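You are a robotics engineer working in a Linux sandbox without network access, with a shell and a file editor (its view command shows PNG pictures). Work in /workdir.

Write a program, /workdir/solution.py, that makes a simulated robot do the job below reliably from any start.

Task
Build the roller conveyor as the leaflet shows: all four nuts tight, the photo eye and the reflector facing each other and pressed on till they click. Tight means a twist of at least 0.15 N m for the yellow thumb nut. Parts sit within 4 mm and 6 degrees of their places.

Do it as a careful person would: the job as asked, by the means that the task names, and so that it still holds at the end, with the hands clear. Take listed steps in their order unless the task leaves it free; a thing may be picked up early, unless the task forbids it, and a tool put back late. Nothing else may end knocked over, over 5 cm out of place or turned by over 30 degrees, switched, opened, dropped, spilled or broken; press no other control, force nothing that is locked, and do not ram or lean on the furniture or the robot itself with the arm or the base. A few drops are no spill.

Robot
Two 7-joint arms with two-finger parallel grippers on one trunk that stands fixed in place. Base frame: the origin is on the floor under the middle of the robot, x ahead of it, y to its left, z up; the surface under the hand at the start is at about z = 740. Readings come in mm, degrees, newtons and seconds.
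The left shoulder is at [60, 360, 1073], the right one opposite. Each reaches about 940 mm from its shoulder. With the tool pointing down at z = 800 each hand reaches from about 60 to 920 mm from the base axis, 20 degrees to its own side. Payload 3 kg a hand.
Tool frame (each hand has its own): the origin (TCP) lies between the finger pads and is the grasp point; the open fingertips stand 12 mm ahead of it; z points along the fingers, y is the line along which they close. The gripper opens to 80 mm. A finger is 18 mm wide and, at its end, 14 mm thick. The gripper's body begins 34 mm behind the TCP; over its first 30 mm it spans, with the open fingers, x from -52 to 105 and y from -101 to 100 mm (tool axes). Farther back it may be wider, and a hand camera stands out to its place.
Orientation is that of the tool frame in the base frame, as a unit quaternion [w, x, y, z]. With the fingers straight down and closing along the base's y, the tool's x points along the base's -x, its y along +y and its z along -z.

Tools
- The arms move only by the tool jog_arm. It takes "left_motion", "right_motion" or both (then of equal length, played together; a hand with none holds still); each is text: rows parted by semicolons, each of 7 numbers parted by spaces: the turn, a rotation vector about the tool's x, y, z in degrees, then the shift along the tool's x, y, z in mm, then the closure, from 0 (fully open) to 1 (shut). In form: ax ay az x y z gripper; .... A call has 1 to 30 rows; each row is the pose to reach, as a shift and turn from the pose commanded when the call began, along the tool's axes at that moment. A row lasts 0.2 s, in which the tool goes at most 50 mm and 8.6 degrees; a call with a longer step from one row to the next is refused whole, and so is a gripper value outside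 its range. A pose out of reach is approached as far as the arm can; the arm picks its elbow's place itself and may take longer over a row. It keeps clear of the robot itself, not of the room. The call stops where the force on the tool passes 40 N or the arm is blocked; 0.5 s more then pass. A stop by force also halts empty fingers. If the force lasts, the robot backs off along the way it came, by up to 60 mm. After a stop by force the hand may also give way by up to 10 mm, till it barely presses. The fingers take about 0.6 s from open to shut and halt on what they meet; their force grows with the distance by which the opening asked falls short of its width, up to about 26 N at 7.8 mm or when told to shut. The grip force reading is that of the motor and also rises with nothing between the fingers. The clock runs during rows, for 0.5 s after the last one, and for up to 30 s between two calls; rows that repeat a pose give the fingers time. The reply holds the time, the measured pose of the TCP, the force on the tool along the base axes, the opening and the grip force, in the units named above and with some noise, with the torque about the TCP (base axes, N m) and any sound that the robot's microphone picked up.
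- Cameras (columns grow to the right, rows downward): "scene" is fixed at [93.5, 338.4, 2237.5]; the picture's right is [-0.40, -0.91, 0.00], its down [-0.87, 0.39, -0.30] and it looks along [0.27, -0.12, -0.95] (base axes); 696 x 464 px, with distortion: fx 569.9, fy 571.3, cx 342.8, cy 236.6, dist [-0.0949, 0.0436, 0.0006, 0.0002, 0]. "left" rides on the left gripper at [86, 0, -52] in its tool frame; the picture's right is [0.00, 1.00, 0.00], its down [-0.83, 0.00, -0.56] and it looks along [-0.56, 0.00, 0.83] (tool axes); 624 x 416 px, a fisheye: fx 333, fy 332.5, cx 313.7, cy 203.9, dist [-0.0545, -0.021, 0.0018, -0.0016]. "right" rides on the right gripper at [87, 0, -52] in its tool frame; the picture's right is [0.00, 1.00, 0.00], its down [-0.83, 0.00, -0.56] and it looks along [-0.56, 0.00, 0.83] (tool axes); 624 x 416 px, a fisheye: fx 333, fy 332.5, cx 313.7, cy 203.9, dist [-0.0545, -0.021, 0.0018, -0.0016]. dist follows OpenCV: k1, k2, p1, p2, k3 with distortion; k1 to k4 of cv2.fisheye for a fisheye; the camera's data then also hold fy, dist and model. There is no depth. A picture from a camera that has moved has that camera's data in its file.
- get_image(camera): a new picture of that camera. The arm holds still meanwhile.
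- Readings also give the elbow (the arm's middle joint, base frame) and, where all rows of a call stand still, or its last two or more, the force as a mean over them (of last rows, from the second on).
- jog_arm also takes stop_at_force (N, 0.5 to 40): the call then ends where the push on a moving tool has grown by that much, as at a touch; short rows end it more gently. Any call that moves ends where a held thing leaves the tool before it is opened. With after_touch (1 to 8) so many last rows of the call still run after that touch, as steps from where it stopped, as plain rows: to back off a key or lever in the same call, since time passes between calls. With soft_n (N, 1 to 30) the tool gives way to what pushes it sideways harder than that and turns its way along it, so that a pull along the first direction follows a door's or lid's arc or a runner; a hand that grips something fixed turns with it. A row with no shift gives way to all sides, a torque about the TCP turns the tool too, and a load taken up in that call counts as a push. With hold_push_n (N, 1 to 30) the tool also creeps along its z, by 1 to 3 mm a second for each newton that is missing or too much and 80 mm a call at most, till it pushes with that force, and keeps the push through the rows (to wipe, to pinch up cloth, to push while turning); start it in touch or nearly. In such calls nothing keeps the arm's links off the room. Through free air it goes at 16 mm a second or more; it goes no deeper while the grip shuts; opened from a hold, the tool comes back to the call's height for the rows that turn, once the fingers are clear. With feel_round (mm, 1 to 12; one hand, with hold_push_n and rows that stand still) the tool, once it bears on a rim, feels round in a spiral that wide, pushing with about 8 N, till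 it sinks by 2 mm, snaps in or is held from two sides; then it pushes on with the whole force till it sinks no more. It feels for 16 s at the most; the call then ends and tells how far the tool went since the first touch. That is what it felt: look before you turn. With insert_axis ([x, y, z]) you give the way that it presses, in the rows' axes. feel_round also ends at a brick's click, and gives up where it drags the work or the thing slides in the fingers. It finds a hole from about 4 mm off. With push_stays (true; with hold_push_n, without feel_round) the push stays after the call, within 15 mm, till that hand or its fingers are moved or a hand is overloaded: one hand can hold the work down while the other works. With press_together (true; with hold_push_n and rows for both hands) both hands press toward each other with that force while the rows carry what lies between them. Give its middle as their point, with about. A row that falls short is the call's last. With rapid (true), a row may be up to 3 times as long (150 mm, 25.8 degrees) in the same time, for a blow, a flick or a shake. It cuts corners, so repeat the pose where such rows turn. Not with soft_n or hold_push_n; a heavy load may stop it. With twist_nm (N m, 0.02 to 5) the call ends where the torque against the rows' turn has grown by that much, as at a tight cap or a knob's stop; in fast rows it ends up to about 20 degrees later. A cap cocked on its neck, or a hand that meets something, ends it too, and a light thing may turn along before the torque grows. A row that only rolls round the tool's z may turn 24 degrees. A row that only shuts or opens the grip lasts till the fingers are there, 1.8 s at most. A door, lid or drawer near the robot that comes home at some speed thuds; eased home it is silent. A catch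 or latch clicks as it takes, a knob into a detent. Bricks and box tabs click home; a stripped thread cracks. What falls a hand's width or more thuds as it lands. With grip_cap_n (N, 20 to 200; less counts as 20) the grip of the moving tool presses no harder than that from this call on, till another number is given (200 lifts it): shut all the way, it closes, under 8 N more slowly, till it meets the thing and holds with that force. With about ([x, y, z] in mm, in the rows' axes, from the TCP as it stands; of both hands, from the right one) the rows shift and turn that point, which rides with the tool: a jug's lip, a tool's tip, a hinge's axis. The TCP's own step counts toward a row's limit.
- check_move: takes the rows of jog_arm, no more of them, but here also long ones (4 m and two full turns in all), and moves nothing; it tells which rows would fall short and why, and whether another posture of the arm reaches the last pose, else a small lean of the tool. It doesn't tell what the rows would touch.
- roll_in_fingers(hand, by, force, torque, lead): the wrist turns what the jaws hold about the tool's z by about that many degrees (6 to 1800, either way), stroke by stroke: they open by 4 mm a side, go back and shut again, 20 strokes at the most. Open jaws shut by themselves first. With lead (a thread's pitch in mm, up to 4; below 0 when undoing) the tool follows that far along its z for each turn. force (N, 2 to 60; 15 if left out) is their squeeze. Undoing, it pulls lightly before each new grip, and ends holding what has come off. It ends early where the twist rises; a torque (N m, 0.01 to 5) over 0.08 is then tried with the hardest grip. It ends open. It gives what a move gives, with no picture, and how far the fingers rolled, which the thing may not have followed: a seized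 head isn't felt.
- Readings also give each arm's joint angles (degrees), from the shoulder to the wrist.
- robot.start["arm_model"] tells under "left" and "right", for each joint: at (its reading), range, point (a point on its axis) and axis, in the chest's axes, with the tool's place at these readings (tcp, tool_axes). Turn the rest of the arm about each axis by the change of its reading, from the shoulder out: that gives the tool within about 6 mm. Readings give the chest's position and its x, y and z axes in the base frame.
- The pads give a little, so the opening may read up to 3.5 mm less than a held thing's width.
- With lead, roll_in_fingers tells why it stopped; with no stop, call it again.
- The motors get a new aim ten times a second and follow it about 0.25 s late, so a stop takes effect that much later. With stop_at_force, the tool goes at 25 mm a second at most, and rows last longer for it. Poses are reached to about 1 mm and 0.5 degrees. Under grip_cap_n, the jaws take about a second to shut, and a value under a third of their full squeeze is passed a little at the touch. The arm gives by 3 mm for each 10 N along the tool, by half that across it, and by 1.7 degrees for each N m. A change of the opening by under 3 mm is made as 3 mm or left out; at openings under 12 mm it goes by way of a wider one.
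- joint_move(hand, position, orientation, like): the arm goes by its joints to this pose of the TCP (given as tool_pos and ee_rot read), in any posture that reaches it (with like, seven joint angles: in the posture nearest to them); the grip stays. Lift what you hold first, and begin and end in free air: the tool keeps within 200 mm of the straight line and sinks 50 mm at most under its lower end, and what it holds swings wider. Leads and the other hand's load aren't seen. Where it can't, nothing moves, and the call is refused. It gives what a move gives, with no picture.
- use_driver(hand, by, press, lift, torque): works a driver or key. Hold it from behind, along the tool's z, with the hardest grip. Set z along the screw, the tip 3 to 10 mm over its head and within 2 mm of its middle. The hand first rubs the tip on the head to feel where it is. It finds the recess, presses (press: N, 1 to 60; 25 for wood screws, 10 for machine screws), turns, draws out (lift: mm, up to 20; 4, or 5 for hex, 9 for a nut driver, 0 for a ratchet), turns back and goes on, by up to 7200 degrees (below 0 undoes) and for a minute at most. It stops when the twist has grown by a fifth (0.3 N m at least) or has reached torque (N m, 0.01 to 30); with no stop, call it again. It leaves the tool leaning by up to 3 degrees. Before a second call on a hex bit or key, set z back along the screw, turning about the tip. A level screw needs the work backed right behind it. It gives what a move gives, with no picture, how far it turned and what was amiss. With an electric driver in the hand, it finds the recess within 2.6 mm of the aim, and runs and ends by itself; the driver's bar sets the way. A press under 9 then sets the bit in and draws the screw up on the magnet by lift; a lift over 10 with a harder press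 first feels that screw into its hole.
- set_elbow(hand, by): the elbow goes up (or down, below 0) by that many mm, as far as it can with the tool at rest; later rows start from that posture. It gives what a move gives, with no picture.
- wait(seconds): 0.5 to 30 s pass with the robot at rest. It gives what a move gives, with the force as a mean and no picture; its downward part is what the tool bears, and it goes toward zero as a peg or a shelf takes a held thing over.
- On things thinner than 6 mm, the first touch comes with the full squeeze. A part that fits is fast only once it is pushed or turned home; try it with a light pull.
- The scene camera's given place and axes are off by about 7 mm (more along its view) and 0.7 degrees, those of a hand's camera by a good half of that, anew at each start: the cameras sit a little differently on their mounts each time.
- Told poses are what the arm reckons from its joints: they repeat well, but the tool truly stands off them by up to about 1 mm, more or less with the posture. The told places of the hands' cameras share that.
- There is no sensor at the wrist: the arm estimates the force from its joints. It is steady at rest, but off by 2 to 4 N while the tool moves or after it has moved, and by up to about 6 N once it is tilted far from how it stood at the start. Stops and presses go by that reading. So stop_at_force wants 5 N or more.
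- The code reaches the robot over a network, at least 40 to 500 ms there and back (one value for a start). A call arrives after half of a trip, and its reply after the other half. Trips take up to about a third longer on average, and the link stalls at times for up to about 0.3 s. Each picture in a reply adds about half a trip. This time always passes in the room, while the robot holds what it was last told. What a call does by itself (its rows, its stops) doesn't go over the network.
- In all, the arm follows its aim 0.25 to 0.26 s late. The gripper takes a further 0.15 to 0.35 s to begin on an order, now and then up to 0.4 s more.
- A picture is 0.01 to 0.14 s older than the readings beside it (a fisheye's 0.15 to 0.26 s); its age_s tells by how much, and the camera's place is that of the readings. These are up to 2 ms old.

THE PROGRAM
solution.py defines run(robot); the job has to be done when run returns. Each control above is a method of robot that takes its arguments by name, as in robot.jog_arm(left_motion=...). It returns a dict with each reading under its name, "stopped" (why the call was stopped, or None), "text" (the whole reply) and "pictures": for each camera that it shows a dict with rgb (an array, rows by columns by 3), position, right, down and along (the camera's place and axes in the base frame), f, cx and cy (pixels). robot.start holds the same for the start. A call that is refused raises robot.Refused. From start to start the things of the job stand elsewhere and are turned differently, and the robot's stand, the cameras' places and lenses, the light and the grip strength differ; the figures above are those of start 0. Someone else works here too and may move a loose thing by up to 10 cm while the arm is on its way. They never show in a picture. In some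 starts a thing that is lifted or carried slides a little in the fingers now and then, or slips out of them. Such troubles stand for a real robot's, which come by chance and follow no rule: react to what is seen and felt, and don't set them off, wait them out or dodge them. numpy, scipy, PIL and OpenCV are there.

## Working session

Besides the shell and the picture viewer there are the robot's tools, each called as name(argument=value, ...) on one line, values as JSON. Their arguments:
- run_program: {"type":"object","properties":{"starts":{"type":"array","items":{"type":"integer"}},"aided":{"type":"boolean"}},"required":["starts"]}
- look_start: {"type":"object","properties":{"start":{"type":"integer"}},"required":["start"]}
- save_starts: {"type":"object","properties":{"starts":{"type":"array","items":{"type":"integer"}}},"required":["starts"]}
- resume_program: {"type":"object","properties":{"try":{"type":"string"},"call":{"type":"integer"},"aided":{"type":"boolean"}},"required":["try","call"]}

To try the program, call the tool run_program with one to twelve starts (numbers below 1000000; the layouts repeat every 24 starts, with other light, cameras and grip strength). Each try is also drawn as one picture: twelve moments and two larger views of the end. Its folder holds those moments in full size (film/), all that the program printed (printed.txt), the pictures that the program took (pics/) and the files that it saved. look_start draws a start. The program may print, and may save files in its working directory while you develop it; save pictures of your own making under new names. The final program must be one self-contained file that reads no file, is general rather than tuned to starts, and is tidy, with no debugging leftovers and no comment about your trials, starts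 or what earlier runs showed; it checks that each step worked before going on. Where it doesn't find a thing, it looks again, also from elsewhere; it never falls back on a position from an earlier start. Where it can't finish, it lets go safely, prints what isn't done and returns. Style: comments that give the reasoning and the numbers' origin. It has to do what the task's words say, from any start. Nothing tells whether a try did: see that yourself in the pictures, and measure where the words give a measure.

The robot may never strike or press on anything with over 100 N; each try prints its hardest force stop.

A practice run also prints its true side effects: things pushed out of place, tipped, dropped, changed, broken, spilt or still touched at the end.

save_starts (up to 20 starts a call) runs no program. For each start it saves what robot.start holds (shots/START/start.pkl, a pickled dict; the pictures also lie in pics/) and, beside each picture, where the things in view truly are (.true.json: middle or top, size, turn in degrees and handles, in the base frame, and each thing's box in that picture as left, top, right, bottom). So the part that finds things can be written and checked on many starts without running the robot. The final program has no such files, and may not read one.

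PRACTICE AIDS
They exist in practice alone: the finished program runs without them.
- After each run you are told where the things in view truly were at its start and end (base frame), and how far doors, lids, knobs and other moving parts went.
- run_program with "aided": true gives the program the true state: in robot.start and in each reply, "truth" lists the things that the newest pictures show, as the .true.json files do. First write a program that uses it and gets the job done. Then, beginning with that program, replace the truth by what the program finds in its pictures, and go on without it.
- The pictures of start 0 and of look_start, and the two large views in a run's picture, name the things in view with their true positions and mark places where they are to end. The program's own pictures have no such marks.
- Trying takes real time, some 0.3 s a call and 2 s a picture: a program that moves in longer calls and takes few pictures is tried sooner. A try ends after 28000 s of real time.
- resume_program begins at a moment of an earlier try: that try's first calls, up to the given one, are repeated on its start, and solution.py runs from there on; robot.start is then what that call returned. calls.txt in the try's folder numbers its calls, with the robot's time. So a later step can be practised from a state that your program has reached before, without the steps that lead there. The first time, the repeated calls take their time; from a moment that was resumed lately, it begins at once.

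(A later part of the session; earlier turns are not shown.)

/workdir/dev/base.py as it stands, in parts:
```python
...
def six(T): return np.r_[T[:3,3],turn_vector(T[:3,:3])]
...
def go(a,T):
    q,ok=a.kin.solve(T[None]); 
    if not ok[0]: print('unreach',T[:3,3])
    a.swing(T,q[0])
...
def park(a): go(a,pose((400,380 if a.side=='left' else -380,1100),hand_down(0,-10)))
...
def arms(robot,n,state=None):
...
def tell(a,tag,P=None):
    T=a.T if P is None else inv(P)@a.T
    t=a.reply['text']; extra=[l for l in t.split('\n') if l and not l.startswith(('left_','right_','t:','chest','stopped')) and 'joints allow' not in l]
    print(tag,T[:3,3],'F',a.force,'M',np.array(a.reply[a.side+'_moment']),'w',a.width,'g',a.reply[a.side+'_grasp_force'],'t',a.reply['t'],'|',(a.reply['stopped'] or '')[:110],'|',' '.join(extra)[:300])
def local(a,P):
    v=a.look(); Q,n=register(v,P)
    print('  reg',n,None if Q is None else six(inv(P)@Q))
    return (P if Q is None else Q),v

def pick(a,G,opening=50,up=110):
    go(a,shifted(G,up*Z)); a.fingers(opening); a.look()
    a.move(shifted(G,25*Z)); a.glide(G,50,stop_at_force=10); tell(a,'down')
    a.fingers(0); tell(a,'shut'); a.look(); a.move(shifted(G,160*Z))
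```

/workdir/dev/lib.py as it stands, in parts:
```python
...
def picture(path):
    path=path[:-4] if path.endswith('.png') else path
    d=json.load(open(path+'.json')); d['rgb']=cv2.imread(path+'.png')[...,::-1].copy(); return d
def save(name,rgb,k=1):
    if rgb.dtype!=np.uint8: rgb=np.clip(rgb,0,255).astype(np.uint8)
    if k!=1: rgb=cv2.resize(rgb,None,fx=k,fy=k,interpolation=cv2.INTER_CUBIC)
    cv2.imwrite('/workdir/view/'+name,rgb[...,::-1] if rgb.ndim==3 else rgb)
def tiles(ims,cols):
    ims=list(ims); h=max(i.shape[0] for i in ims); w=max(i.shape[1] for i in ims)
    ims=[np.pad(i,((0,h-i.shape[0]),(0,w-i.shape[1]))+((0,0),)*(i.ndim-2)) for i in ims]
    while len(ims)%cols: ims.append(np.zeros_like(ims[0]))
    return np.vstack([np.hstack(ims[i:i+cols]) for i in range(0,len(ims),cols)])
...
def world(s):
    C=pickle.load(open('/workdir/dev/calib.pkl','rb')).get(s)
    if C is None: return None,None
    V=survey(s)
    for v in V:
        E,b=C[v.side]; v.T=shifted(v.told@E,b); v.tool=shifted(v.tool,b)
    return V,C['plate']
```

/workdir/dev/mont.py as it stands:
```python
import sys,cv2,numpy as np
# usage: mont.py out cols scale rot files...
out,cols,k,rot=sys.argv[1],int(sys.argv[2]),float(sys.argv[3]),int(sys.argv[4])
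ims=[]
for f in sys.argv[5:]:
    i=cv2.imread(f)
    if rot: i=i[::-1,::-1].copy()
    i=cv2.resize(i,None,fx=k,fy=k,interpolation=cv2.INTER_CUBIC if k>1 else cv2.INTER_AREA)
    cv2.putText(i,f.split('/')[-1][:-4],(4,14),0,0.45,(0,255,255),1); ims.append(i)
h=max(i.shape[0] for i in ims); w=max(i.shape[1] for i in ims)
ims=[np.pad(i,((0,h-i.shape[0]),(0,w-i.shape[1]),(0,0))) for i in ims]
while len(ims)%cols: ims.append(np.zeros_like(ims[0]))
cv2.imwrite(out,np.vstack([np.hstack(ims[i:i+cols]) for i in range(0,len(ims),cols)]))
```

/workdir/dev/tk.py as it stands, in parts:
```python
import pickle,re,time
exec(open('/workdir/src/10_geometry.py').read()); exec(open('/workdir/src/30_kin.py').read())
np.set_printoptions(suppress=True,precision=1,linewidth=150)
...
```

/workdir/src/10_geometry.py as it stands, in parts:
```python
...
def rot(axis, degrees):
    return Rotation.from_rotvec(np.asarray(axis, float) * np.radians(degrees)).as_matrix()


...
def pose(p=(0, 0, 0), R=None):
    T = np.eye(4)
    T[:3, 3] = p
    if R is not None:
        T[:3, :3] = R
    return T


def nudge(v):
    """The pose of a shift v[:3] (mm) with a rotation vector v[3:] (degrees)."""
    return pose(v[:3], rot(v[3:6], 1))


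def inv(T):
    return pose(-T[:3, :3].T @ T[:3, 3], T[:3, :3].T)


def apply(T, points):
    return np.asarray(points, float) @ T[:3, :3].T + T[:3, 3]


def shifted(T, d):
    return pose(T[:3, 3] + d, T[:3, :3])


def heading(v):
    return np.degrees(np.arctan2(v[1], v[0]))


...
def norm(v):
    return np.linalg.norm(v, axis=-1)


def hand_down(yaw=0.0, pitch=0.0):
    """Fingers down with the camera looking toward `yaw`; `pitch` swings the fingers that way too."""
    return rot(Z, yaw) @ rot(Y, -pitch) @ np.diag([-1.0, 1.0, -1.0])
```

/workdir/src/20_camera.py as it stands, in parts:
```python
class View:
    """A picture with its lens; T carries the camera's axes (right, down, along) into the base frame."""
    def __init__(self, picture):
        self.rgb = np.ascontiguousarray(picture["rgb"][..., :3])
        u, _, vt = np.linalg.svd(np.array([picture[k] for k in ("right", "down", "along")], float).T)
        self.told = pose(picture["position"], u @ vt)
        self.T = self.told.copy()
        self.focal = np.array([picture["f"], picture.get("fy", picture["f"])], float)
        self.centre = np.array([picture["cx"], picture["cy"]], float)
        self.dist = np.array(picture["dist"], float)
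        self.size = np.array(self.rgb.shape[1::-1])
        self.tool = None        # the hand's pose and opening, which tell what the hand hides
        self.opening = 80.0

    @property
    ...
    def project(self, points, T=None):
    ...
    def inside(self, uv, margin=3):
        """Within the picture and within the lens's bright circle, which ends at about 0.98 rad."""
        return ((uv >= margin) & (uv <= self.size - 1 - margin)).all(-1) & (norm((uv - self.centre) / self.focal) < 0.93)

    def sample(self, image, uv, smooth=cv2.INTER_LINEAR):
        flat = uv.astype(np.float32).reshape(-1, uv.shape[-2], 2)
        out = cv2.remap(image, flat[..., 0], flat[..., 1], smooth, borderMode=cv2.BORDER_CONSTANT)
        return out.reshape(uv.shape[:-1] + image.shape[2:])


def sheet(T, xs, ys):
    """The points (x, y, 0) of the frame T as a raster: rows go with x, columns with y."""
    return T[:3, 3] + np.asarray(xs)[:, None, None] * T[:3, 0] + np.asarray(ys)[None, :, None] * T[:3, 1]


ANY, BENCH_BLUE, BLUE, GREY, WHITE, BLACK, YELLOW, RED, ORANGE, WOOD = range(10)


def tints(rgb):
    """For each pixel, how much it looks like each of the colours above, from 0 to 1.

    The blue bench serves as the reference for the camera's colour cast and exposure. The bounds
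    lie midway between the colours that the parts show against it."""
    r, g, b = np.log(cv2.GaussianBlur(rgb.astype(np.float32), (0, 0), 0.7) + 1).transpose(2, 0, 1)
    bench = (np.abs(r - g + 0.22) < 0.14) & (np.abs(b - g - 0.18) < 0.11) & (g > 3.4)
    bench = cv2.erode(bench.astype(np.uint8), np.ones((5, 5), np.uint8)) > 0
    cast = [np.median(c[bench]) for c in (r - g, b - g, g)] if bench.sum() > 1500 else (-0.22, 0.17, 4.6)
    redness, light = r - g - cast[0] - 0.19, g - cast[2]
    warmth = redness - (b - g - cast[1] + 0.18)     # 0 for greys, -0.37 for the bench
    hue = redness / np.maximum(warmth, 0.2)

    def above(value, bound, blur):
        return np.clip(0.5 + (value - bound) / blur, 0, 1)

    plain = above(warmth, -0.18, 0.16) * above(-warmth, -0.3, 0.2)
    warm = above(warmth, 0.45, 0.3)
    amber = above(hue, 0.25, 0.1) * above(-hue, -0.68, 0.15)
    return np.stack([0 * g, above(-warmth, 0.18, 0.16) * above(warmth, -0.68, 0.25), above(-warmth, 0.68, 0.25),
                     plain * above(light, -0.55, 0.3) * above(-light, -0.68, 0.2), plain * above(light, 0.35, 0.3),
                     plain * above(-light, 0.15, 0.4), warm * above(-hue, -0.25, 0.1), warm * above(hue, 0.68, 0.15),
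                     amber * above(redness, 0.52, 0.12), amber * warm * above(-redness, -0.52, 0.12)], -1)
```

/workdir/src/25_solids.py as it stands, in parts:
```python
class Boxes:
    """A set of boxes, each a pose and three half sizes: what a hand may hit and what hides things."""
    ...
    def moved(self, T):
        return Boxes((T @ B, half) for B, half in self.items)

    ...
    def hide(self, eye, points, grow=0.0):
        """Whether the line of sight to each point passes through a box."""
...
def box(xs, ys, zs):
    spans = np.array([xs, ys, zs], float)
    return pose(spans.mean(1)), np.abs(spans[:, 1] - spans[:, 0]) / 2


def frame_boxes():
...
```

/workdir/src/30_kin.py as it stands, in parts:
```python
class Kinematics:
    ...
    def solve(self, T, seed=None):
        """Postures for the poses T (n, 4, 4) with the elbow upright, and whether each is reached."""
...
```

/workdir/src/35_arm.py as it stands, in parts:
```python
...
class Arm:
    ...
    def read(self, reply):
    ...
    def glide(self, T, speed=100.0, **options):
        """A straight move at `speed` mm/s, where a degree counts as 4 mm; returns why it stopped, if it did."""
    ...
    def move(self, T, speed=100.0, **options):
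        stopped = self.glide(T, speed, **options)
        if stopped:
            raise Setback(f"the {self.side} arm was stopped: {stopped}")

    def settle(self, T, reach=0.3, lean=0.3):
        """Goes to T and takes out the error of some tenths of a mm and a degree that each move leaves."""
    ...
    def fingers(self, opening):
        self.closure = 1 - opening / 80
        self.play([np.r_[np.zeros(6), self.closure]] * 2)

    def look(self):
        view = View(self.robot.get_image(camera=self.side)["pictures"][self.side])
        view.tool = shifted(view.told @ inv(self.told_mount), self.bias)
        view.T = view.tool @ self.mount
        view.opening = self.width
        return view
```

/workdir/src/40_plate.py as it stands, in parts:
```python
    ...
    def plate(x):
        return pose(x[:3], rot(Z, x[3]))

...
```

View /workdir/view/a.png

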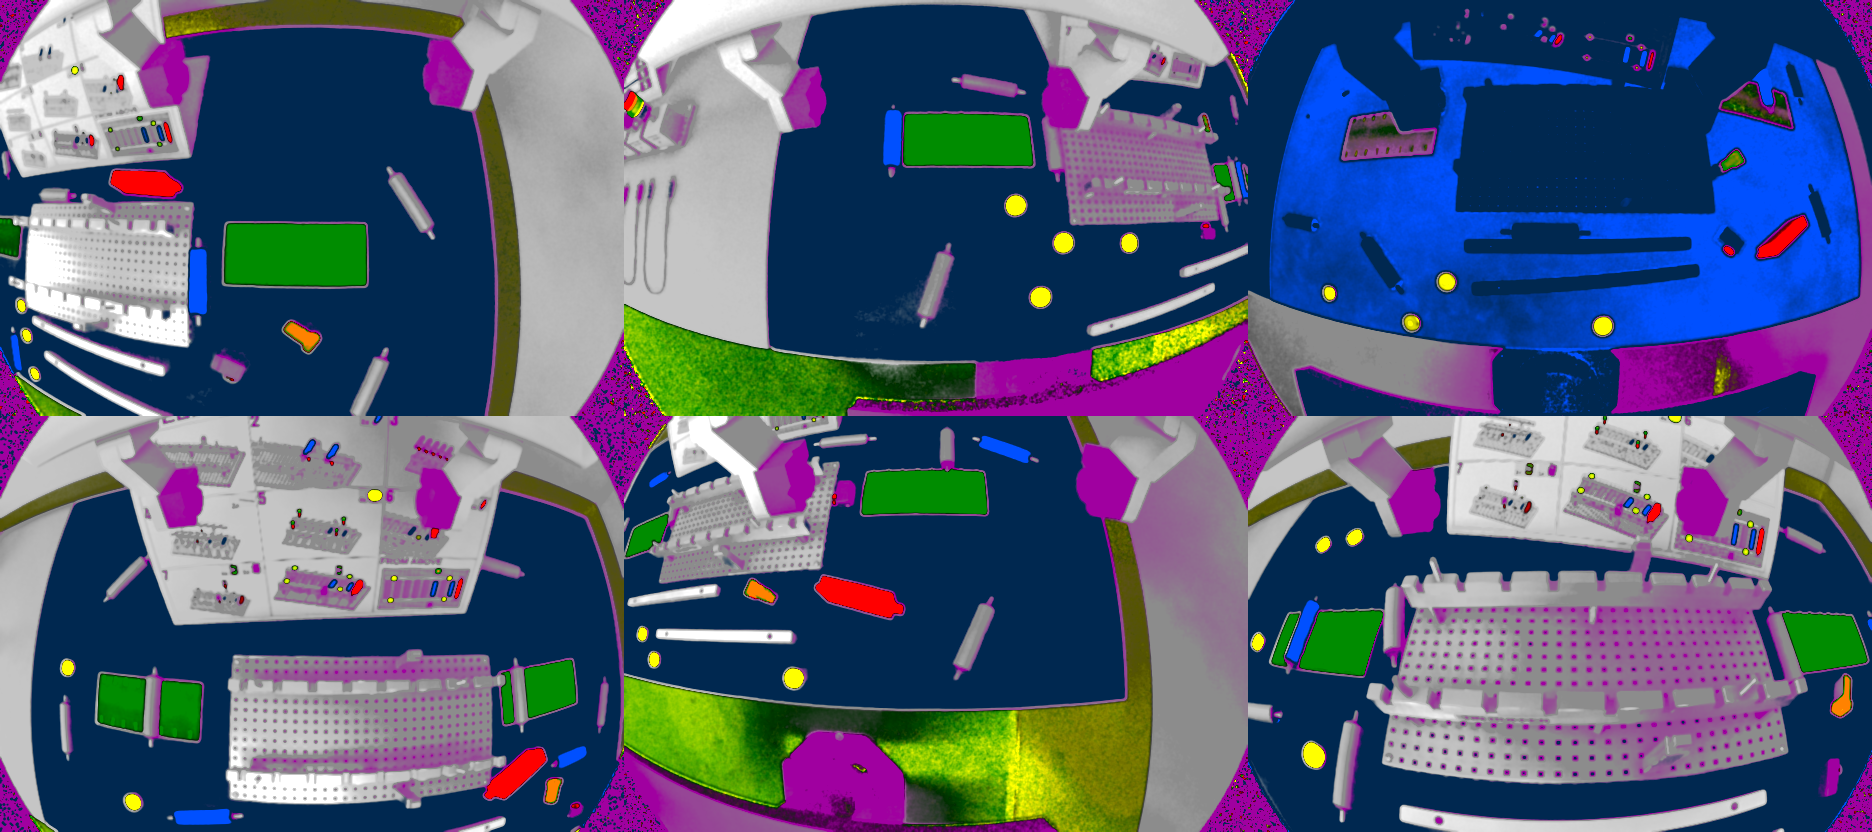

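```bash
cd /workdir; cat > dev/t9.py <<'EOF'
exec(open('/workdir/dev/lib.py').read())
for s in range(24):
    V,P=world(s)
    if V is None: continue
    o=[]
    for v in V:
        pts=sheet(pose((P[0,3],0,740)),np.arange(-280,90,5.),np.arange(-500,500,5.)); uv=v.project(pts)
        m=v.inside(uv)&~frame_boxes().moved(P).hide(v.eye,pts,5)&(uv[...,1]<290)
        l=np.log(v.sample(v.rgb,uv)[m]+1.); o.append(np.median(np.c_[l[:,0]-l[:,1],l[:,2]-l[:,1],l[:,1]],0))
    o=np.array(o)
    print(s,o[:8].mean(0),o[:8].std(0),o[8:].mean(0),o[8:].std(0))
EOF
python3 dev/t9.py
```

```text
0 [-0.18  0.13  4.71] [0.02 0.01 0.06] [-0.11  0.1   4.6 ] [0.05 0.04 0.12]
1 [-0.26  0.18  4.63] [0.01 0.01 0.07] [-0.16  0.12  4.72] [0.11 0.11 0.09]
2 [-0.22  0.17  4.62] [0.02 0.01 0.03] [-0.1   0.07  4.58] [0.07 0.06 0.07]
3 [-0.12  0.08  4.46] [0.03 0.02 0.1 ] [-0.15  0.1   4.56] [0.12 0.14 0.11]
4 [-0.16  0.14  4.59] [0.02 0.01 0.1 ] [-0.09  0.04  4.63] [0.12 0.15 0.1 ]
5 [-0.22  0.16  4.59] [0.01 0.01 0.11] [-0.21  0.14  4.47] [0.02 0.01 0.13]
6 [-0.12  0.07  4.55] [0.01 0.01 0.09] [-0.16  0.1   4.46] [0.05 0.04 0.09]
7 [-0.24  0.13  4.63] [0.01 0.01 0.1 ] [-0.16  0.08  4.66] [0.11 0.12 0.13]
8 [-0.22  0.12  4.38] [0.02 0.01 0.07] [-0.17  0.08  4.42] [0.05 0.04 0.15]
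9 [-0.24  0.16  4.67] [0.02 0.01 0.07] [-0.16  0.12  4.61] [0.11 0.09 0.17]
10 [-0.18  0.15  4.62] [0.02 0.01 0.09] [-0.17  0.14  4.49] [0.05 0.04 0.18]
11 [-0.19  0.17  4.62] [0.02 0.01 0.11] [-0.14  0.13  4.63] [0.06 0.06 0.09]
12 [-0.15  0.14  4.45] [0.02 0.01 0.11] [-0.46  0.29  4.6 ] [0.02 0.01 0.11]
13 [-0.26  0.2   4.63] [0.02 0.01 0.08] [-0.25  0.18  4.62] [0.09 0.09 0.08]
14 [-0.21  0.2   4.52] [0.01 0.01 0.09] [-0.17  0.17  4.52] [0.05 0.03 0.15]
15 [-0.23  0.21  4.68] [0.02 0.01 0.11] [-0.18  0.18  4.55] [0.07 0.05 0.09]
16 [-0.22  0.1   4.56] [0.02 0.01 0.08] [-0.22  0.12  4.64] [0.01 0.01 0.13]
17 [-0.25  0.2   4.74] [0.02 0.01 0.07] [-0.17  0.11  4.75] [0.13 0.17 0.17]
19 [-0.23  0.16  4.58] [0.02 0.01 0.11] [-0.18  0.14  4.53] [0.05 0.04 0.14]
20 [-0.14  0.11  4.59] [0.02 0.01 0.1 ] [-0.19  0.11  4.61] [0.02 0.02 0.16]
21 [-0.17  0.13  4.68] [0.02 0.01 0.05] [-0.18  0.13  4.75] [0.06 0.05 0.09]
22 [-0.21  0.17  4.58] [0.02 0.01 0.1 ] [-0.21  0.19  4.71] [0.02 0.01 0.14]
23 [-0.23  0.19  4.64] [0.02 0.01 0.09] [-0.22  0.18  4.7 ] [0.02 0.02 0.13]
```

```bash
cd /workdir; cat > /tmp/p.py <<'EOF'
s=open('/workdir/src/20_camera.py').read()
a=s.index('ANY, BENCH_BLUE')
s=s[:a]+'''ANY, BENCH_BLUE, BLUE, GREY, WHITE, BLACK, YELLOW, RED, ORANGE, WOOD = range(10)


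def shades(rgb):
    """Log red over green, log blue over green and log green: the first two don't change with the light."""
    r, g, b = np.log(cv2.GaussianBlur(rgb.astype(np.float32), (0, 0), 0.7) + 1).transpose(2, 0, 1)
    return np.stack([r - g, b - g, g], -1)


def bench_shade(views, plate):
    """How the bench looks to one camera: the median over the open ground at both ends of the plate."""
    ground = sheet(shifted(plate, -PLATE_LEVEL * Z), np.arange(-240, 90, 6.0), np.r_[-480:-200:6.0, 200:480:6.0])
    found = [v.sample(shades(v.rgb), v.project(ground))[v.sees(ground)] for v in views]
    return np.median(np.vstack(found), 0)


def tints(rgb, bench):
    """For each pixel, how much it looks like each of the colours above, from 0 to 1.

    The bench is the reference for the camera's colour cast and exposure. The bounds lie midway
    between the colours that the parts show against it; a grey is 0.19 redder and 0.18 less blue."""
    shade = shades(rgb) - bench.astype(np.float32)
    on_bench = (np.abs(shade[..., :2]) < 0.07).all(-1) & (shade[..., 2] > -1.2)
    light = shade[..., 2] - (np.median(shade[on_bench, 2]) if on_bench.sum() > 3000 else 0)
    redness = shade[..., 0] - 0.19
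    warmth = redness - shade[..., 1] - 0.18
    hue = redness / np.maximum(warmth, 0.2)

    def above(value, bound, blur):
        return np.clip(0.5 + (value - bound) / blur, 0, 1)

    plain = above(warmth, -0.18, 0.16) * above(-warmth, -0.3, 0.2)
    warm = above(warmth, 0.45, 0.3)
    amber = above(hue, 0.25, 0.1) * above(-hue, -0.68, 0.15)
    return [0 * light, above(-warmth, 0.18, 0.16) * above(warmth, -0.68, 0.25), above(-warmth, 0.68, 0.25),
            plain * above(light, -0.55, 0.3) * above(-light, -0.68, 0.2), plain * above(light, 0.35, 0.3),
            plain * above(-light, 0.1, 0.4), warm * above(-hue, -0.25, 0.1), warm * above(hue, 0.68, 0.15),
            amber * above(redness, 0.52, 0.12), amber * warm * above(-redness, -0.52, 0.12)]
'''
s=s.replace('''        self.tool = None        # the hand's pose and opening, which tell what the hand hides
        self.opening = 80.0
''','''        self.tool, self.opening = np.eye(4), 80.0       # the hand's pose and opening tell what it hides
        self.bench = None

    @cached_property
    def tint(self):
        return tints(self.rgb, self.bench)

    @cached_property
    def smooth(self):
        return cv2.GaussianBlur(self.rgb.astype(np.float32), (0, 0), 0.6)
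''')
s=s.replace('''    def sample(self''','''    def sees(self, points, screens=None):
        """Whether each point is in the picture, and behind neither the hand nor one of the boxes `screens`."""
        seen = self.inside(self.project(points))
        screens = hand_screens(self.opening).moved(self.tool) + (screens or Boxes())
        seen[seen] = ~screens.hide(self.eye, points[seen])
        return seen

    def sample(self''')
open('/workdir/src/20_camera.py','w').write(s)
s=open('/workdir/src/10_geometry.py').read()
s="from functools import cached_property, lru_cache\n\n"+s
open('/workdir/src/10_geometry.py','w').write(s)
s=open('/workdir/dev/lib.py').read()
s=s.replace("    return V,C['plate']","""    for side,ks in (('left',(0,1)),('right',(8,9))):
        b=bench_shade([V[k] for k in ks],C['plate'])
        for v in V:
            if v.side==side: v.bench=b
    return V,C['plate']""")
open('/workdir/dev/lib.py','w').write(s)
EOF
python3 /tmp/p.py
cat >> src/25_solids.py <<'EOF'


def hand_screens(opening):
    """The fingers and the hand's body as its own camera sees them, a little enlarged."""
    items = [box((-25, 25), (-105, 105), (-110, -32))]
    for s in (-1, 1):
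        y = opening / 2
        items += [box((-10.5, 10.5), (s * (y - 0.5), s * (y + 16)), (-9, 13.5)),
                  box((-12, 12), (s * (y + 4), s * (y + 23)), (-20, -7)),
                  box((-12, 12), (s * (y - 2), s * (y + 30)), (-34, -20))]
    return Boxes(items)
EOF
cat > src/45_shapes.py <<'EOF'
class Prism:
    """A convex piece of a part: its face planes, and sample points on its edges and faces."""

    def __init__(self, outline, low, high, colour, T=np.eye(4)):
        a = np.c_[outline, np.zeros(len(outline))]
        b = np.roll(a, -1, 0)
        side = np.cross(b - a, Z) / norm(b - a)[:, None]
        smooth = len(a) > 4
        edges, faces = [], []           # (point, tangent, one face's normal, the other's), (point, normal)

        def steps(length, spacing):
            n = max(int(length / spacing), 1)
            return (np.arange(n) + 0.5) / n

        for i, n in enumerate(side):
            length = norm(b[i] - a[i])
            if high - low > 1:
                edges += [(a[i] + Z * (low + s * (high - low)), Z, side[i - 1], n) for s in steps(high - low, 3)]
                if not smooth or i % 3 == 0:
                    faces += [(a[i] + t * (b[i] - a[i]) + Z * (low + s * (high - low)), n)
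                              for s in steps(high - low, 5) for t in steps(length, 5)]
            for z, cap in ((low, -Z), (high, Z)):
                edges += [(a[i] + t * (b[i] - a[i]) + z * Z, (b[i] - a[i]) / length, n, cap) for t in steps(length, 3)]
        corner, span = a.min(0), a.max(0) - a.min(0)
        for p in (corner + span * (s, t, 0) for s in steps(span[0], 4) for t in steps(span[1], 4)):
            if (((p - a) * side).sum(1) < -1).all():
                faces += [(p + low * Z, -Z), (p + high * Z, Z)]
        self.edges, self.faces = np.array(edges) @ T[:3, :3].T, np.array(faces).reshape(-1, 2, 3) @ T[:3, :3].T
        self.edges[:, 0] += T[:3, 3]
        self.faces[:, 0] += T[:3, 3]
        self.normals = np.vstack([side, -Z, Z]) @ T[:3, :3].T
        self.offsets = np.r_[(side * a).sum(1), -low, high] + self.normals @ T[:3, 3]
        self.colour = colour
        self.box = T @ pose(corner + span / 2 + Z * (low + high) / 2), (span + Z * (high - low)) / 2

    def hides(self, eye, points):
        room, rate = self.offsets - 0.02 - self.normals @ eye, (points - eye) @ self.normals.T + 1e-9
        t = room / rate
        enter, leave = np.where(rate < 0, t, 0).max(1), np.where(rate > 0, t, 9).min(1)
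        return (enter < leave) & (enter < 0.999)


def block(xs, ys, zs, colour):
    return Prism([(xs[0], ys[0]), (xs[1], ys[0]), (xs[1], ys[1]), (xs[0], ys[1])], *zs, colour)


def drum(radius, axis, span, colour, at=(0, 0, 0)):
    angle = np.arange(30) * np.pi / 15
    R = np.eye(3) if axis is Z else rot(Y, 90)
    return Prism(radius * np.c_[np.cos(angle), np.sin(angle)], *span, colour, pose(at, R))


class Shape:
    """A part's form as prisms. Those thinner than a millimetre are marks on it, such as the mouth of a hole."""

    def __init__(self, *pieces):
        self.pieces = pieces
        self.boxes = Boxes(p.box for p in pieces if p.box[1].min() > 0.5)
        self.edges = np.vstack([p.edges for p in pieces])
        self.faces = np.vstack([p.faces for p in pieces])
        self.edge_colour = np.concatenate([np.full(len(p.edges), p.colour) for p in pieces])
        self.face_colour = np.concatenate([np.full(len(p.faces), p.colour) for p in pieces])

    def open_to(self, view, T, points, screens):
        eye = apply(inv(T), view.eye)
        seen = view.sees(apply(T, points) + 0.8 * unit(view.eye - T[:3, 3]), screens)
        for piece in self.pieces:
            seen &= ~piece.hides(eye, points)
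        return seen

    def outline(self, view, T, screens):
        """The edge points that show: place, outward direction in the picture, and the colour inside the rim."""
        p, tangent, one, other = self.edges.transpose(1, 0, 2)
        toward = unit(apply(inv(T), view.eye) - p)
        a, b = (one * toward).sum(1), (other * toward).sum(1)
        rim = (a > 0) != (b > 0)
        crease = (np.minimum(a, b) > 0.25) & ((one * other).sum(1) < 0.5)
        keep = np.flatnonzero(rim | crease)
        keep = keep[self.open_to(view, T, p[keep], screens)]
        uv = view.project(apply(T, p[keep]))
        along = unit(view.project(apply(T, p[keep] + 0.1 * tangent[keep])) - uv)
        normal = along[:, ::-1] * (1, -1)
        outward = view.project(apply(T, p[keep] + 0.1 * (one + other)[keep])) - uv
        normal *= np.sign((normal * outward).sum(1) + 1e-12)[:, None]
        return p[keep], normal, self.edge_colour[keep] * rim[keep]

    def likeness(self, views, T, screens=None):
        """How well the part's colours show where it would be (0 to 1), and how many points of it are in view."""
        found, colours = [np.zeros(0)], [np.zeros(0, int)]
        for view in views:
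            p, n = self.faces.transpose(1, 0, 2)
            keep = np.flatnonzero(((unit(apply(inv(T), view.eye) - p) * n).sum(1) > 0.3) & (self.face_colour != ANY))
            keep = keep[self.open_to(view, T, p[keep], screens)]
            for colour in set(self.face_colour[keep]):
                mine = p[keep[self.face_colour[keep] == colour]]
                found.append(view.sample(view.tint[colour], view.project(apply(T, mine))[None])[0])
                colours.append(np.full(len(mine), colour))
        found, colours = np.concatenate(found), np.concatenate(colours)
        if not len(found):
            return 0.0, 0
        # Small patches of another colour, like the lens, tell a part's ends apart, so they count for more.
        weight = 1 / np.sqrt(np.bincount(colours)[colours] + 5)
        return float(found @ weight / weight.sum()), len(found)


def fit(shape, T, views, doubt, axes=np.eye(3), screens=None):
    """Moves a shape from the pose T till its edges lie on those of the pictures.

    doubt is how far T may be off along and about `axes` (mm, degrees; 0 holds it fixed). Returns the
    pose and the share of edge points that found an edge, or (T, 0) if too little of it is in view."""
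    doubt = np.array(doubt, float)
    free = np.flatnonzero(doubt)
    centre = pose(T[:3, 3], axes)
    dice = np.random.default_rng(0)

    def posed(x):
        change = np.zeros(6)
        change[free] = x * doubt[free]
        return centre @ nudge(change) @ inv(centre) @ T

    x, share = np.zeros(len(free)), 0.0
    for width in (1.0, 0.3, 0.0, 0.0):
        traces = [(view, *shape.outline(view, posed(x), screens)) for view in views]
        traces = [t for t in traces if len(t[1]) > 3]
        if sum(len(t[1]) for t in traces) < 12:
            return T, 0.0
        here, near = posed(x), [posed(x + 0.01 * e) for e in np.eye(len(x))]
        slopes = np.vstack([np.stack([((view.project(apply(N, p)) - view.project(apply(here, p))) * normal).sum(1)
                                      for N in near], 1) for view, p, normal, _ in traces]) / 0.01
        reach = int(np.clip(2.5 * width * np.percentile(norm(slopes), 90), 4, 60))
        strength, evidence = (np.vstack(e) for e in zip(*(
            across_edges(view, view.project(apply(here, p)), normal, colour, reach) for view, p, normal, colour in traces)))
        rows = np.arange(len(slopes))
        if width:
            # A random search that narrows round its best guesses is not caught by a stray edge nearby.
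            step, spread = np.zeros(len(x)), np.full(len(x), width)
            for _ in range(5):
                blur = max(0.25 * np.median(norm(slopes * spread)), 0.6)
                profile = ndimage.gaussian_filter1d(evidence, 2 * blur, axis=1) * np.sqrt(1 + blur * blur)
                tries = step + spread * dice.standard_normal((500, len(x)))
                at = np.clip(np.rint(2 * (tries @ slopes.T + reach)).astype(int), 0, 4 * reach)
                score = profile[rows, at].mean(1) - 0.004 * ((x + tries) ** 2).sum(1)
                best = tries[np.argsort(-score)[:20]]
                step, spread = best[:6].mean(0), 0.3 * spread + 0.8 * best.std(0)
        else:
            offsets = np.arange(-2 * reach, 2 * reach + 1) / 2
            peak = np.clip((strength * np.exp(-offsets ** 2 / 8)).argmax(1), 3, len(offsets) - 4)
            hill = strength[rows[:, None], peak[:, None] + np.arange(-3, 4)]
            hill = np.maximum(hill - 0.5 * hill.max(1, keepdims=True), 1e-6)
            miss = offsets[peak] + hill @ np.arange(-3, 4) / 2 / hill.sum(1)
            sure, step = np.clip(evidence[rows, peak], 0, 1), np.zeros(len(x))
            for _ in range(6):
                # Neighbouring points err together, so each counts as if it were good to only 2 pixels.
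                weight = sure / (1 + ((miss - slopes @ step) / 0.6) ** 2) / 4
                step = np.linalg.solve(slopes.T @ (weight[:, None] * slopes) + np.eye(len(x)), slopes.T @ (weight * miss) - x)
            share = float(((np.abs(miss - slopes @ step) < 1.2) & (sure > 0.2)).mean())
        x = x + step
    return posed(x), share


def across_edges(view, uv, normal, colours, reach):
    """On lines across the edge points, in half pixels: the picture's slope, and the evidence for this edge."""
    lines = uv[:, None] + np.arange(-2 * reach - 3, 2 * reach + 4)[:, None] / 2 * normal[:, None]
    rgb = view.sample(view.smooth, lines)
    strength = norm(rgb[:, 4:-2] - rgb[:, 2:-4])
    evidence = strength / (strength + 0.05 * (norm(rgb[:, 3:-3]) + 60))
    for colour in set(colours) - {ANY}:
        mine = colours == colour
        tint = view.sample(view.tint[colour], lines[mine])
        evidence[mine] = 0.7 * evidence[mine] + 0.6 * (tint[:, :-6] - tint[:, 6:])
    return strength, evidence * view.inside(lines[:, 3:-3])
EOF
cat >> src/10_geometry.py <<'EOF'


def unit(v):
    return v / np.maximum(norm(v), 1e-9)[..., None]
EOF
cat > dev/t10.py <<'EOF'
exec(open('/workdir/dev/lib.py').read())
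E=nudge([-1.89,4.61,2.88,0.04,-0.12,0.09]); V0,P=world(0)
VV={}
for f in sorted(glob.glob('/workdir/runs/005_start0/pics/*right.png')):
    n=int(f.split('/')[-1][:3])
    if n<42 or n>98: continue
    v=View(picture(f)); v.T=v.told@E; v.T[2,3]-=1.1; v.T[0,3]-=.3; v.tool=v.told@inv(V0[8].mount); v.bench=V0[8].bench; VV[n]=v
def draw(v,shape,T,r=40,screens=None):
    uv=v.project(T[:3,3]); d=norm(v.eye-T[:3,3]); k=150/(333*r/d)
    M=np.array([[-k,0,150+k*uv[0]],[0,-k,150+k*uv[1]]])
    im=cv2.warpAffine(v.rgb,M,(300,300),flags=cv2.INTER_CUBIC); im=(255*(im/255)**.7).astype(np.uint8)
    p,n,c=shape.outline(v,T,screens)
    for q,cc in zip(v.project(apply(T,p))@M[:,:2].T+M[:,2],c): cv2.circle(im,(int(q[0]*4),int(q[1]*4)),4,(0,255,0) if cc else (255,0,255),-1,shift=2)
    return im
def eye(w=12,h=21,lz=5,lr=9,lp=4): return Shape(block((-w,w),(-w,w),(-h,h),BLACK),drum(lr,X,(w,w+lp),RED,(0,0,lz)))
def refl(w=12,h=21,f=10,t0=-7,t1=7,sw=12): return Shape(block((-w,w),(-w,w),(-h,-h+f),ORANGE),block((t0,t1),(-sw,sw),(-h+f,h),ORANGE),block((t1,t1+.5),(-10,10),(-8,19),GREY))
def stop(l=45,t=10,h=24,tl=58,tw=4,z0=-12,z1=4): return Shape(block((-l,l),(-t,t),(-h,h),RED),block((l,tl),(-tw,tw),(z0,z1),RED),block((-tl,-l),(-tw,tw),(z0,z1),RED))
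def resid(shape,T,views):
    r=[]
    for v in views:
        Tv,_=fit(shape,T,[v],[.5,.5,.5,.1,.1,.1])
        p,n,c=shape.outline(v,Tv,None); st,ev=across_edges(v,v.project(apply(Tv,p)),n,c,3); r.append(st[:,6]/(st.max(1)+3))
    return np.concatenate(r).mean()
if __name__=='__main__':
  ims=[]
  for name,mk,views,T,par in (
    ('eye',eye,[VV[n] for n in VV if n<60],pose((329,-80,752),rot(Z,20)@np.array([[0,0,1],[-1,0,0],[0,-1,0.]])),dict(w=12,h=21,lz=5,lr=9,lp=4)),
    ('refl',refl,[VV[n] for n in VV if 60<n<80],None,dict(w=12,h=21,f=10,t0=-7,t1=7,sw=12)),
    ('stop',stop,[VV[n] for n in VV if n>80],pose((397,-172,764),rot(Z,-86)),dict(l=45,t=10,h=24,tl=58,tw=4,z0=-12,z1=4))):
    if T is None:
        c=[fit(mk(),pose((421,-317,752),rot(Z,y)@np.array([[0,0,1],[1,0,0],[0,1,0.]])),views,[5,5,0,0,0,15]) for y in range(0,360,30)]
        T=max(c,key=lambda c:c[1])[0]
    t=time.time(); T,sh=fit(mk(),T,views,[3,3,1,0,0,5]); print(name,T[:3,3],heading(T[:3,0]),heading(T[:3,2]),sh,mk().likeness(views,T),time.time()-t)
    for it in range(2):
        for k in par:
            c=[par[k]+d for d in ((-2,-1,0,1,2) if it==0 else (-.5,0,.5))]; r=[resid(mk(**{**par,k:x}),T,views[1::2]) for x in c]; par[k]=c[int(np.argmax(r))]
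        T,sh=fit(mk(**par),T,views,[1,1,1,0,0,1]); print(par,sh,T[:3,3],heading(T[:3,0]),heading(T[:3,2]))
    ims+=[draw(v,mk(**par),T,70 if name=='stop' else 35) for v in views[:6]]
  save('a.png',tiles(ims,6))
EOF
time python3 dev/t10.py
```

```text
eye [329.05 -79.3  749.86] -62.94849309029769 27.05150690970232 0.5501474926253688 (0.7602779704372638, 503) 0.24846410751342773
{'w': 11, 'h': 21, 'lz': 7, 'lr': 11, 'lp': 4} 0.7175925925925926 [328.54 -79.34 750.63] -63.78356084857785 26.21643915142215
{'w': 11, 'h': 21, 'lz': 7, 'lr': 11, 'lp': 4} 0.7109737248840804 [328.52 -79.35 750.67] -64.05414021153561 25.9458597884644
refl [ 420.51 -324.53  750.5 ] 179.26730969283258 89.26730969283257 0.5987179487179487 (0.7264891218738555, 393) 0.10931992530822754
{'w': 11, 'h': 21, 'f': 10, 't0': -6, 't1': 7, 'sw': 12} 0.6612685560053981 [ 420.68 -324.62  750.34] 178.8615570510767 88.8615570510767
{'w': 11.5, 'h': 21, 'f': 10, 't0': -6, 't1': 7, 'sw': 11.5} 0.6905405405405406 [ 420.7  -324.66  750.37] 178.867549809983 88.86754980998298
stop [ 397.36 -172.47  762.35] -85.81432580233208 0.0 0.7664930555555556 (0.992682002065767, 1458) 0.3143298625946045
{'l': 45, 't': 10, 'h': 23, 'tl': 58, 'tw': 4, 'z0': -12, 'z1': 4} 0.8802816901408451 [ 397.29 -172.5   763.07] -85.8586532974158 0.0
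{'l': 45, 't': 10, 'h': 23, 'tl': 57.5, 'tw': 4, 'z0': -12.5, 'z1': 4} 0.8828193832599119 [ 397.3 -172.5  763.1] -85.8665486299767 0.0
real	0m11.972s
user	0m17.835s
sys	0m0.324s
```

View /workdir/view/a.png

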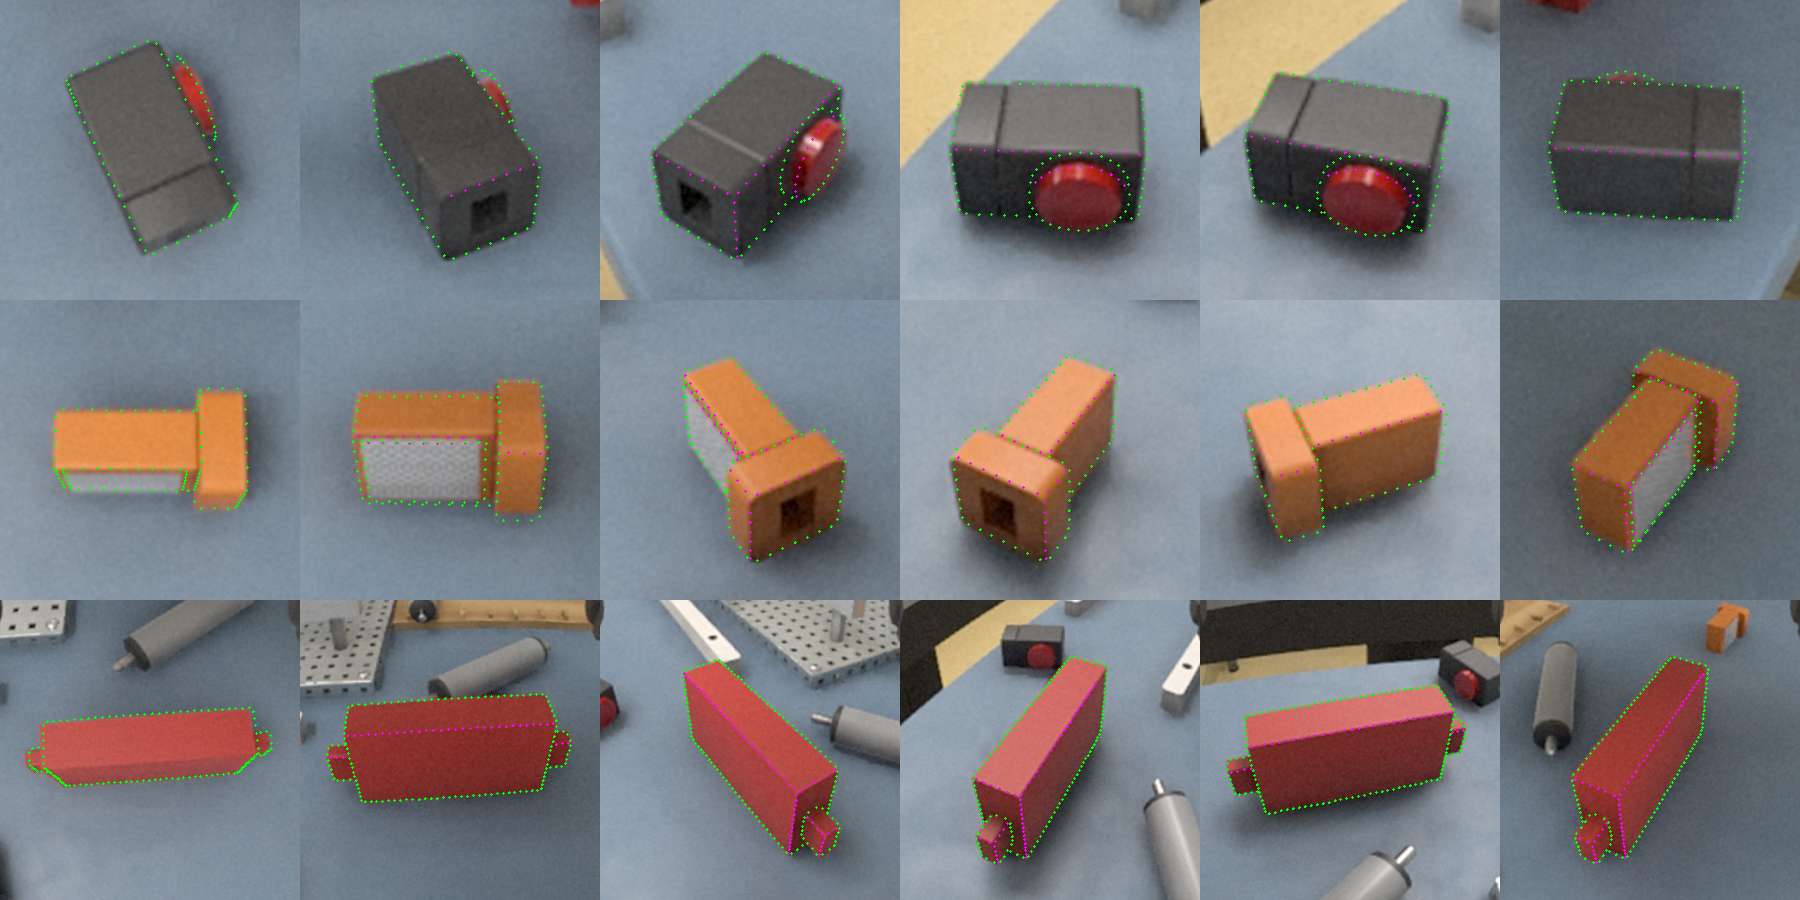

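```bash
cd /workdir; tail -3 runs/014_start0/calls.txt; cat > solution.py <<'EOF'
exec(open('/workdir/dev/base.py').read())
def run(robot):
    L,R,P=arms(robot,0,'/workdir/dev/state0.pkl')
    L.move(shifted(L.aim,100*Z)); park(L)
    a=R
    F=pose((397.3,-172.5,763.1),rot(Z,-85.9))
    G=F@pose((0,0,17),hand_down(0))
    pick(a,G,44)
    def place(Q): return Q@pose((0,STOP_Y,47.7+12.5))@inv(F)@G
    S=place(P); go(a,shifted(S,80*Z)); a.move(shifted(S,18*Z)); Q,v=local(a,P); S=place(Q)
    a.settle(shifted(S,18*Z)); tell(a,'over',Q); print(six(inv(S)@a.T))
    a.glide(shifted(a.aim,-30*Z),25,stop_at_force=6); tell(a,'in',Q); print(six(inv(S)@a.T)); a.look()
    a.glide(shifted(a.aim,-10*Z),10,stop_at_force=15); tell(a,'in2',Q)
    a.fingers(30); tell(a,'rel',Q); a.move(shifted(a.aim,90*Z)); a.look()
    for name,F,g,goal in (('eye',pose((328.6,-79.4,751.5),rot(Z,26)@np.array([[0,0,1],[-1,0,0],[0,-1,0.]])),(2,-4.5,9),pose((-POST_X,POST_Y,POST_SEAT+21))),
                          ('refl',pose((420.7,-324.7,751.5),rot(Z,88.9)@np.array([[0,0,1],[1,0,0],[0,1,0.]])),(0.5,4.5,9),pose((POST_X,POST_Y,POST_SEAT+21),rot(Z,180)))):
        g=pose(g,goal[:3,:3].T@hand_down(90,45)); G=F@g
        go(a,shifted(G,130*Z)); a.fingers(50); a.look(); a.move(shifted(G,25*Z)); a.look(); a.glide(G,50,stop_at_force=10); tell(a,'down')
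        a.fingers(0); tell(a,'shut'); a.look(); a.move(shifted(G,220*Z))
        S=P@goal@g; go(a,shifted(S,120*Z)); a.move(shifted(S,50*Z)); Q,v=local(a,P);a.move(shifted(S,15*Z)); Q,v=local(a,P); S=Q@goal@g
        a.settle(shifted(S,15*Z)); tell(a,'over',Q); print(a.T[:3,3]-S[:3,3])
        for f in (6,10,15,25):
            a.glide(shifted(a.aim,-22*Z),15,stop_at_force=f); tell(a,f'in{f}',Q); print(a.T[:3,3]-S[:3,3]); a.look()
            if 'click' in a.reply['text']: break
        a.fingers(a.width+9); tell(a,'rel',Q); a.move(shifted(a.aim,100*Z)); a.look()
EOF
```

```text
97 264.8 s get_image
98 308.3 s roll_in_fingers
99 308.6 s get_image
```

resume_program(try="014_start0", call=99)

```text
start 0: the program ran to its end; ended at 412 s after 90 calls; force stops 0; side effects: none; picture: runs/015_start0/film.png
truly, at the start (base frame, mm): grey roller middle [755.0, 474.0, 751.0], turned 166.0 degrees; grey roller middle [534.0, -408.0, 751.0], turned 159.0 degrees; grey roller middle [626.0, 326.0, 759.0], turned -90.0 degrees; grey roller middle [541.0, 483.0, 751.0], turned -25.0 degrees; grey roller middle [597.0, -150.0, 759.0], turned -88.0 degrees; blue roller middle [595.0, 391.0, 759.0], turned -90.0 degrees; grey roller middle [480.0, -199.0, 751.0], turned -143.0 degrees; blue roller middle [761.0, -308.0, 751.0], turned 16.0 degrees; white guide rail middle [319.0, 144.0, 748.0], turned -91.0 degrees; white guide rail middle [437.0, 62.0, 748.0], turned -92.0 degrees; red end stop middle [397.0, -172.0, 764.0], turned -176.0 degrees; yellow thumb nut middle [471.0, 257.0, 748.0], turned 10.0 degrees; yellow thumb nut middle [394.0, 300.0, 748.0], turned -38.0 degrees; yellow thumb nut middle [431.0, 448.0, 748.0], turned 47.0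 degrees; yellow thumb nut middle [373.0, 177.0, 748.0], turned -38.0 degrees; black photo eye middle [329.0, -81.0, 752.0], turned 20.0 degrees
truly, at the end (base frame, mm): grey roller middle [755.0, 474.0, 751.0], turned 166.0 degrees; grey roller middle [565.0, 167.0, 802.0], turned 90.0 degrees; grey roller middle [626.0, 326.0, 759.0], turned -90.0 degrees; grey roller middle [541.0, 483.0, 751.0], turned -25.0 degrees; grey roller middle [597.0, -150.0, 759.0], turned -88.0 degrees; blue roller middle [595.0, 391.0, 759.0], turned -90.0 degrees; grey roller middle [480.0, -199.0, 751.0], turned -143.0 degrees; blue roller middle [761.0, -308.0, 751.0], turned 16.0 degrees; white guide rail middle [618.0, 72.0, 818.0], turned -90.0 degrees; white guide rail middle [437.0, 62.0, 748.0], turned -92.0 degrees; red end stop middle [565.0, -95.0, 811.0], turned -90.0 degrees; yellow thumb nut middle [471.0, 257.0, 748.0], turned 10.0 degrees; yellow thumb nut middle [394.0, 300.0, 748.0], turned -38.0 degrees; yellow thumb nut middle [431.0, 448.0, 748.0], turned 47.0 degrees; yellow thumb nut middle [617.0, 186.0, 834.0], turned -63.0 degrees; black photo eye middle [482.0, 15.0, 837.0], turned -90.0 degrees
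 [-82.75 -44.45 109.43] F [ 0.3 -0.3  1. ] M [ 0.03  0.13 -0.06] w 27.9 g 25.9 t 357.4 |  | 
[ 0.22  0.05 15.43]
in6 [-82.36 -44.75 101.23] F [-0.3  0.   1.3] M [-0.16  0.1  -0.06] w 27.9 g 26.0 t 359.4 | stopped in row 5 (right hand): the force on the tool changed by as much as was asked; the commanded pose now l | 
[ 0.62 -0.25  7.23]
in10 [-81.97 -45.24  94.53] F [ 0.  -0.4  3.3] M [-0.2   0.16 -0.09] w 27.9 g 26.2 t 361.6 | stopped in row 5 (right hand): the force on the tool changed by as much as was asked; the commanded pose now l | 
[ 1.02 -0.75  0.53]
in15 [-81.87 -45.74  93.43] F [ 1.  -1.  -0.2] M [-0.3   0.06  0.07] w 27.9 g 26.1 t 363.6 | stopped in row 4 (right hand): the force on the tool changed by as much as was asked; the commanded pose now l | heard: snap
[ 1.12 -1.25 -0.57]
in25 [-81.87 -45.74  93.43] F [ 1.6 -2.3  1.7] M [-0.34  0.06  0.04] w 27.9 g 26.3 t 365.8 | stopped in row 6 (right hand): the force on the tool changed by as much as was asked; the commanded pose now l | 
[ 1.12 -1.25 -0.57]
rel [-83.18 -44.25  93.13] F [-0.2  0.2  3. ] M [-0.35  0.07  0.1 ] w 37.1 g 0.1 t 367.7 |  | 
down [ 419.98 -315.79  755.48] F [0.  0.8 0.2] M [-0.04 -0.11  0.15] w 50.0 g 0.1 t 379.7 |  | 
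shut [ 419.98 -315.89  755.48] F [0.1 0.7 0.1] M [-0.03 -0.1   0.15] w 13.6 g 26.0 t 381.5 |  | 
  reg 51 [-0.87 -0.96  0.41 -0.13 -0.05 -0.2 ]
  reg 0 None
over [ 84.18 -44.98 108.68] F [ 1.3 -0.7 -0.6] M [0.   0.17 0.06] w 13.6 g 26.3 t 398.7 |  | 
[-0.32 -0.48 14.68]
in6 [ 84.48 -45.28  94.98] F [ 1.  -0.1  2.2] M [-0.09  0.21  0.04] w 13.6 g 26.1 t 400.9 | stopped in row 7 (right hand): the force on the tool changed by as much as was asked; the commanded pose now l | 
[-0.02 -0.78  0.98]
in10 [ 84.68 -45.58  94.98] F [1.3 0.3 1.4] M [-0.16  0.24  0.1 ] w 13.6 g 26.6 t 402.7 | stopped in row 4 (right hand): the force on the tool changed by as much as was asked; the commanded pose now l | 
[ 0.18 -1.08  0.98]
in15 [ 84.28 -45.68  93.98] F [ 1.5 -0.7 -0.9] M [-0.14  0.17  0.1 ] w 13.6 g 25.7 t 404.8 | stopped in row 5 (right hand): the force on the tool changed by as much as was asked; the commanded pose now l | heard: snap
[-0.22 -1.18 -0.02]
in25 [ 84.28 -45.68  93.98] F [-1.1 -3.2  1.1] M [-0.11  0.16  0.08] w 13.6 g 25.7 t 407.1 | stopped in row 6 (right hand): the force on the tool changed by as much as was asked; the commanded pose now l | 
[-0.22 -1.18 -0.02]
rel [ 84.28 -45.68  94.08] F [1.1 0.  1.2] M [-0.14  0.26  0.07] w 22.4 g 0.2 t 409.2 |  |
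```

```bash
cd /workdir; head -16 runs/015_start0/printed.txt | cut -c1-150; python3 dev/mont.py view/a.png 4 0.75 1 $(ls runs/015_start0/pics/*right.png | sed -n '3,11p;15,20p;25p')
```

```text
down [ 397.58 -172.69  779.98] F [ 0.4  1.  -0.1] M [-0.14  0.12  0.05] w 43.9 g 0.1 t 306.2 |  | 
shut [ 397.38 -172.69  780.08] F [0.2 0.8 0. ] M [-0.14  0.07  0.02] w 20.1 g 26.3 t 307.8 |  | 
  reg 140 [ 0.21 -0.18 -0.08  0.05  0.04 -0.07]
over [   0.13 -149.94   95.41] F [ 0.4  0.6 -1. ] M [-0.14  0.12  0.03] w 19.7 g 26.5 t 321.6 |  | 
[ -0.13   0.06 -18.21   0.05  -0.04  -0.03]
in [   0.54 -150.04   86.31] F [-0.4 -0.5 -1.7] M [ 0.09  0.09 -0.05] w 19.7 g 26.0 t 323.2 | stopped in row 4 (right hand): the force on the tool cha
[-0.54 -0.04 -9.11  0.05 -0.16 -0.03]
in2 [   0.05 -150.85   76.41] F [-0.2 -3.1  0.7] M [-0.14 -0.02  0.13] w 20.1 g 26.1 t 325.4 |  | 
rel [   0.05 -150.95   76.41] F [-0.7  0.7  0.6] M [-0.04  0.    0.08] w 29.9 g 0.2 t 327.3 |  | 
down [337.68 -77.29 755.88] F [0.2 0.5 0.5] M [-0.15  0.11  0.16] w 50.0 g 0.0 t 337.3 |  | 
shut [337.58 -77.39 755.88] F [0.3 0.4 0.6] M [-0.13  0.11  0.16] w 27.9 g 25.9 t 339.1 |  | 
  reg 109 [-0.74 -0.95  0.19 -0.02 -0.14 -0.23]
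  reg 42 [-1.23 -0.87  0.43 -0.02 -0.13 -0.25]
over [-82.75 -44.45 109.43] F [ 0.3 -0.3  1. ] M [ 0.03  0.13 -0.06] w 27.9 g 25.9 t 357.4 |  | 
[ 0.22  0.05 15.43]
in6 [-82.36 -44.75 101.23] F [-0.3  0.   1.3] M [-0.16  0.1  -0.06] w 27.9 g 26.0 t 359.4 | stopped in row 5 (right hand): the force on the tool chang
```

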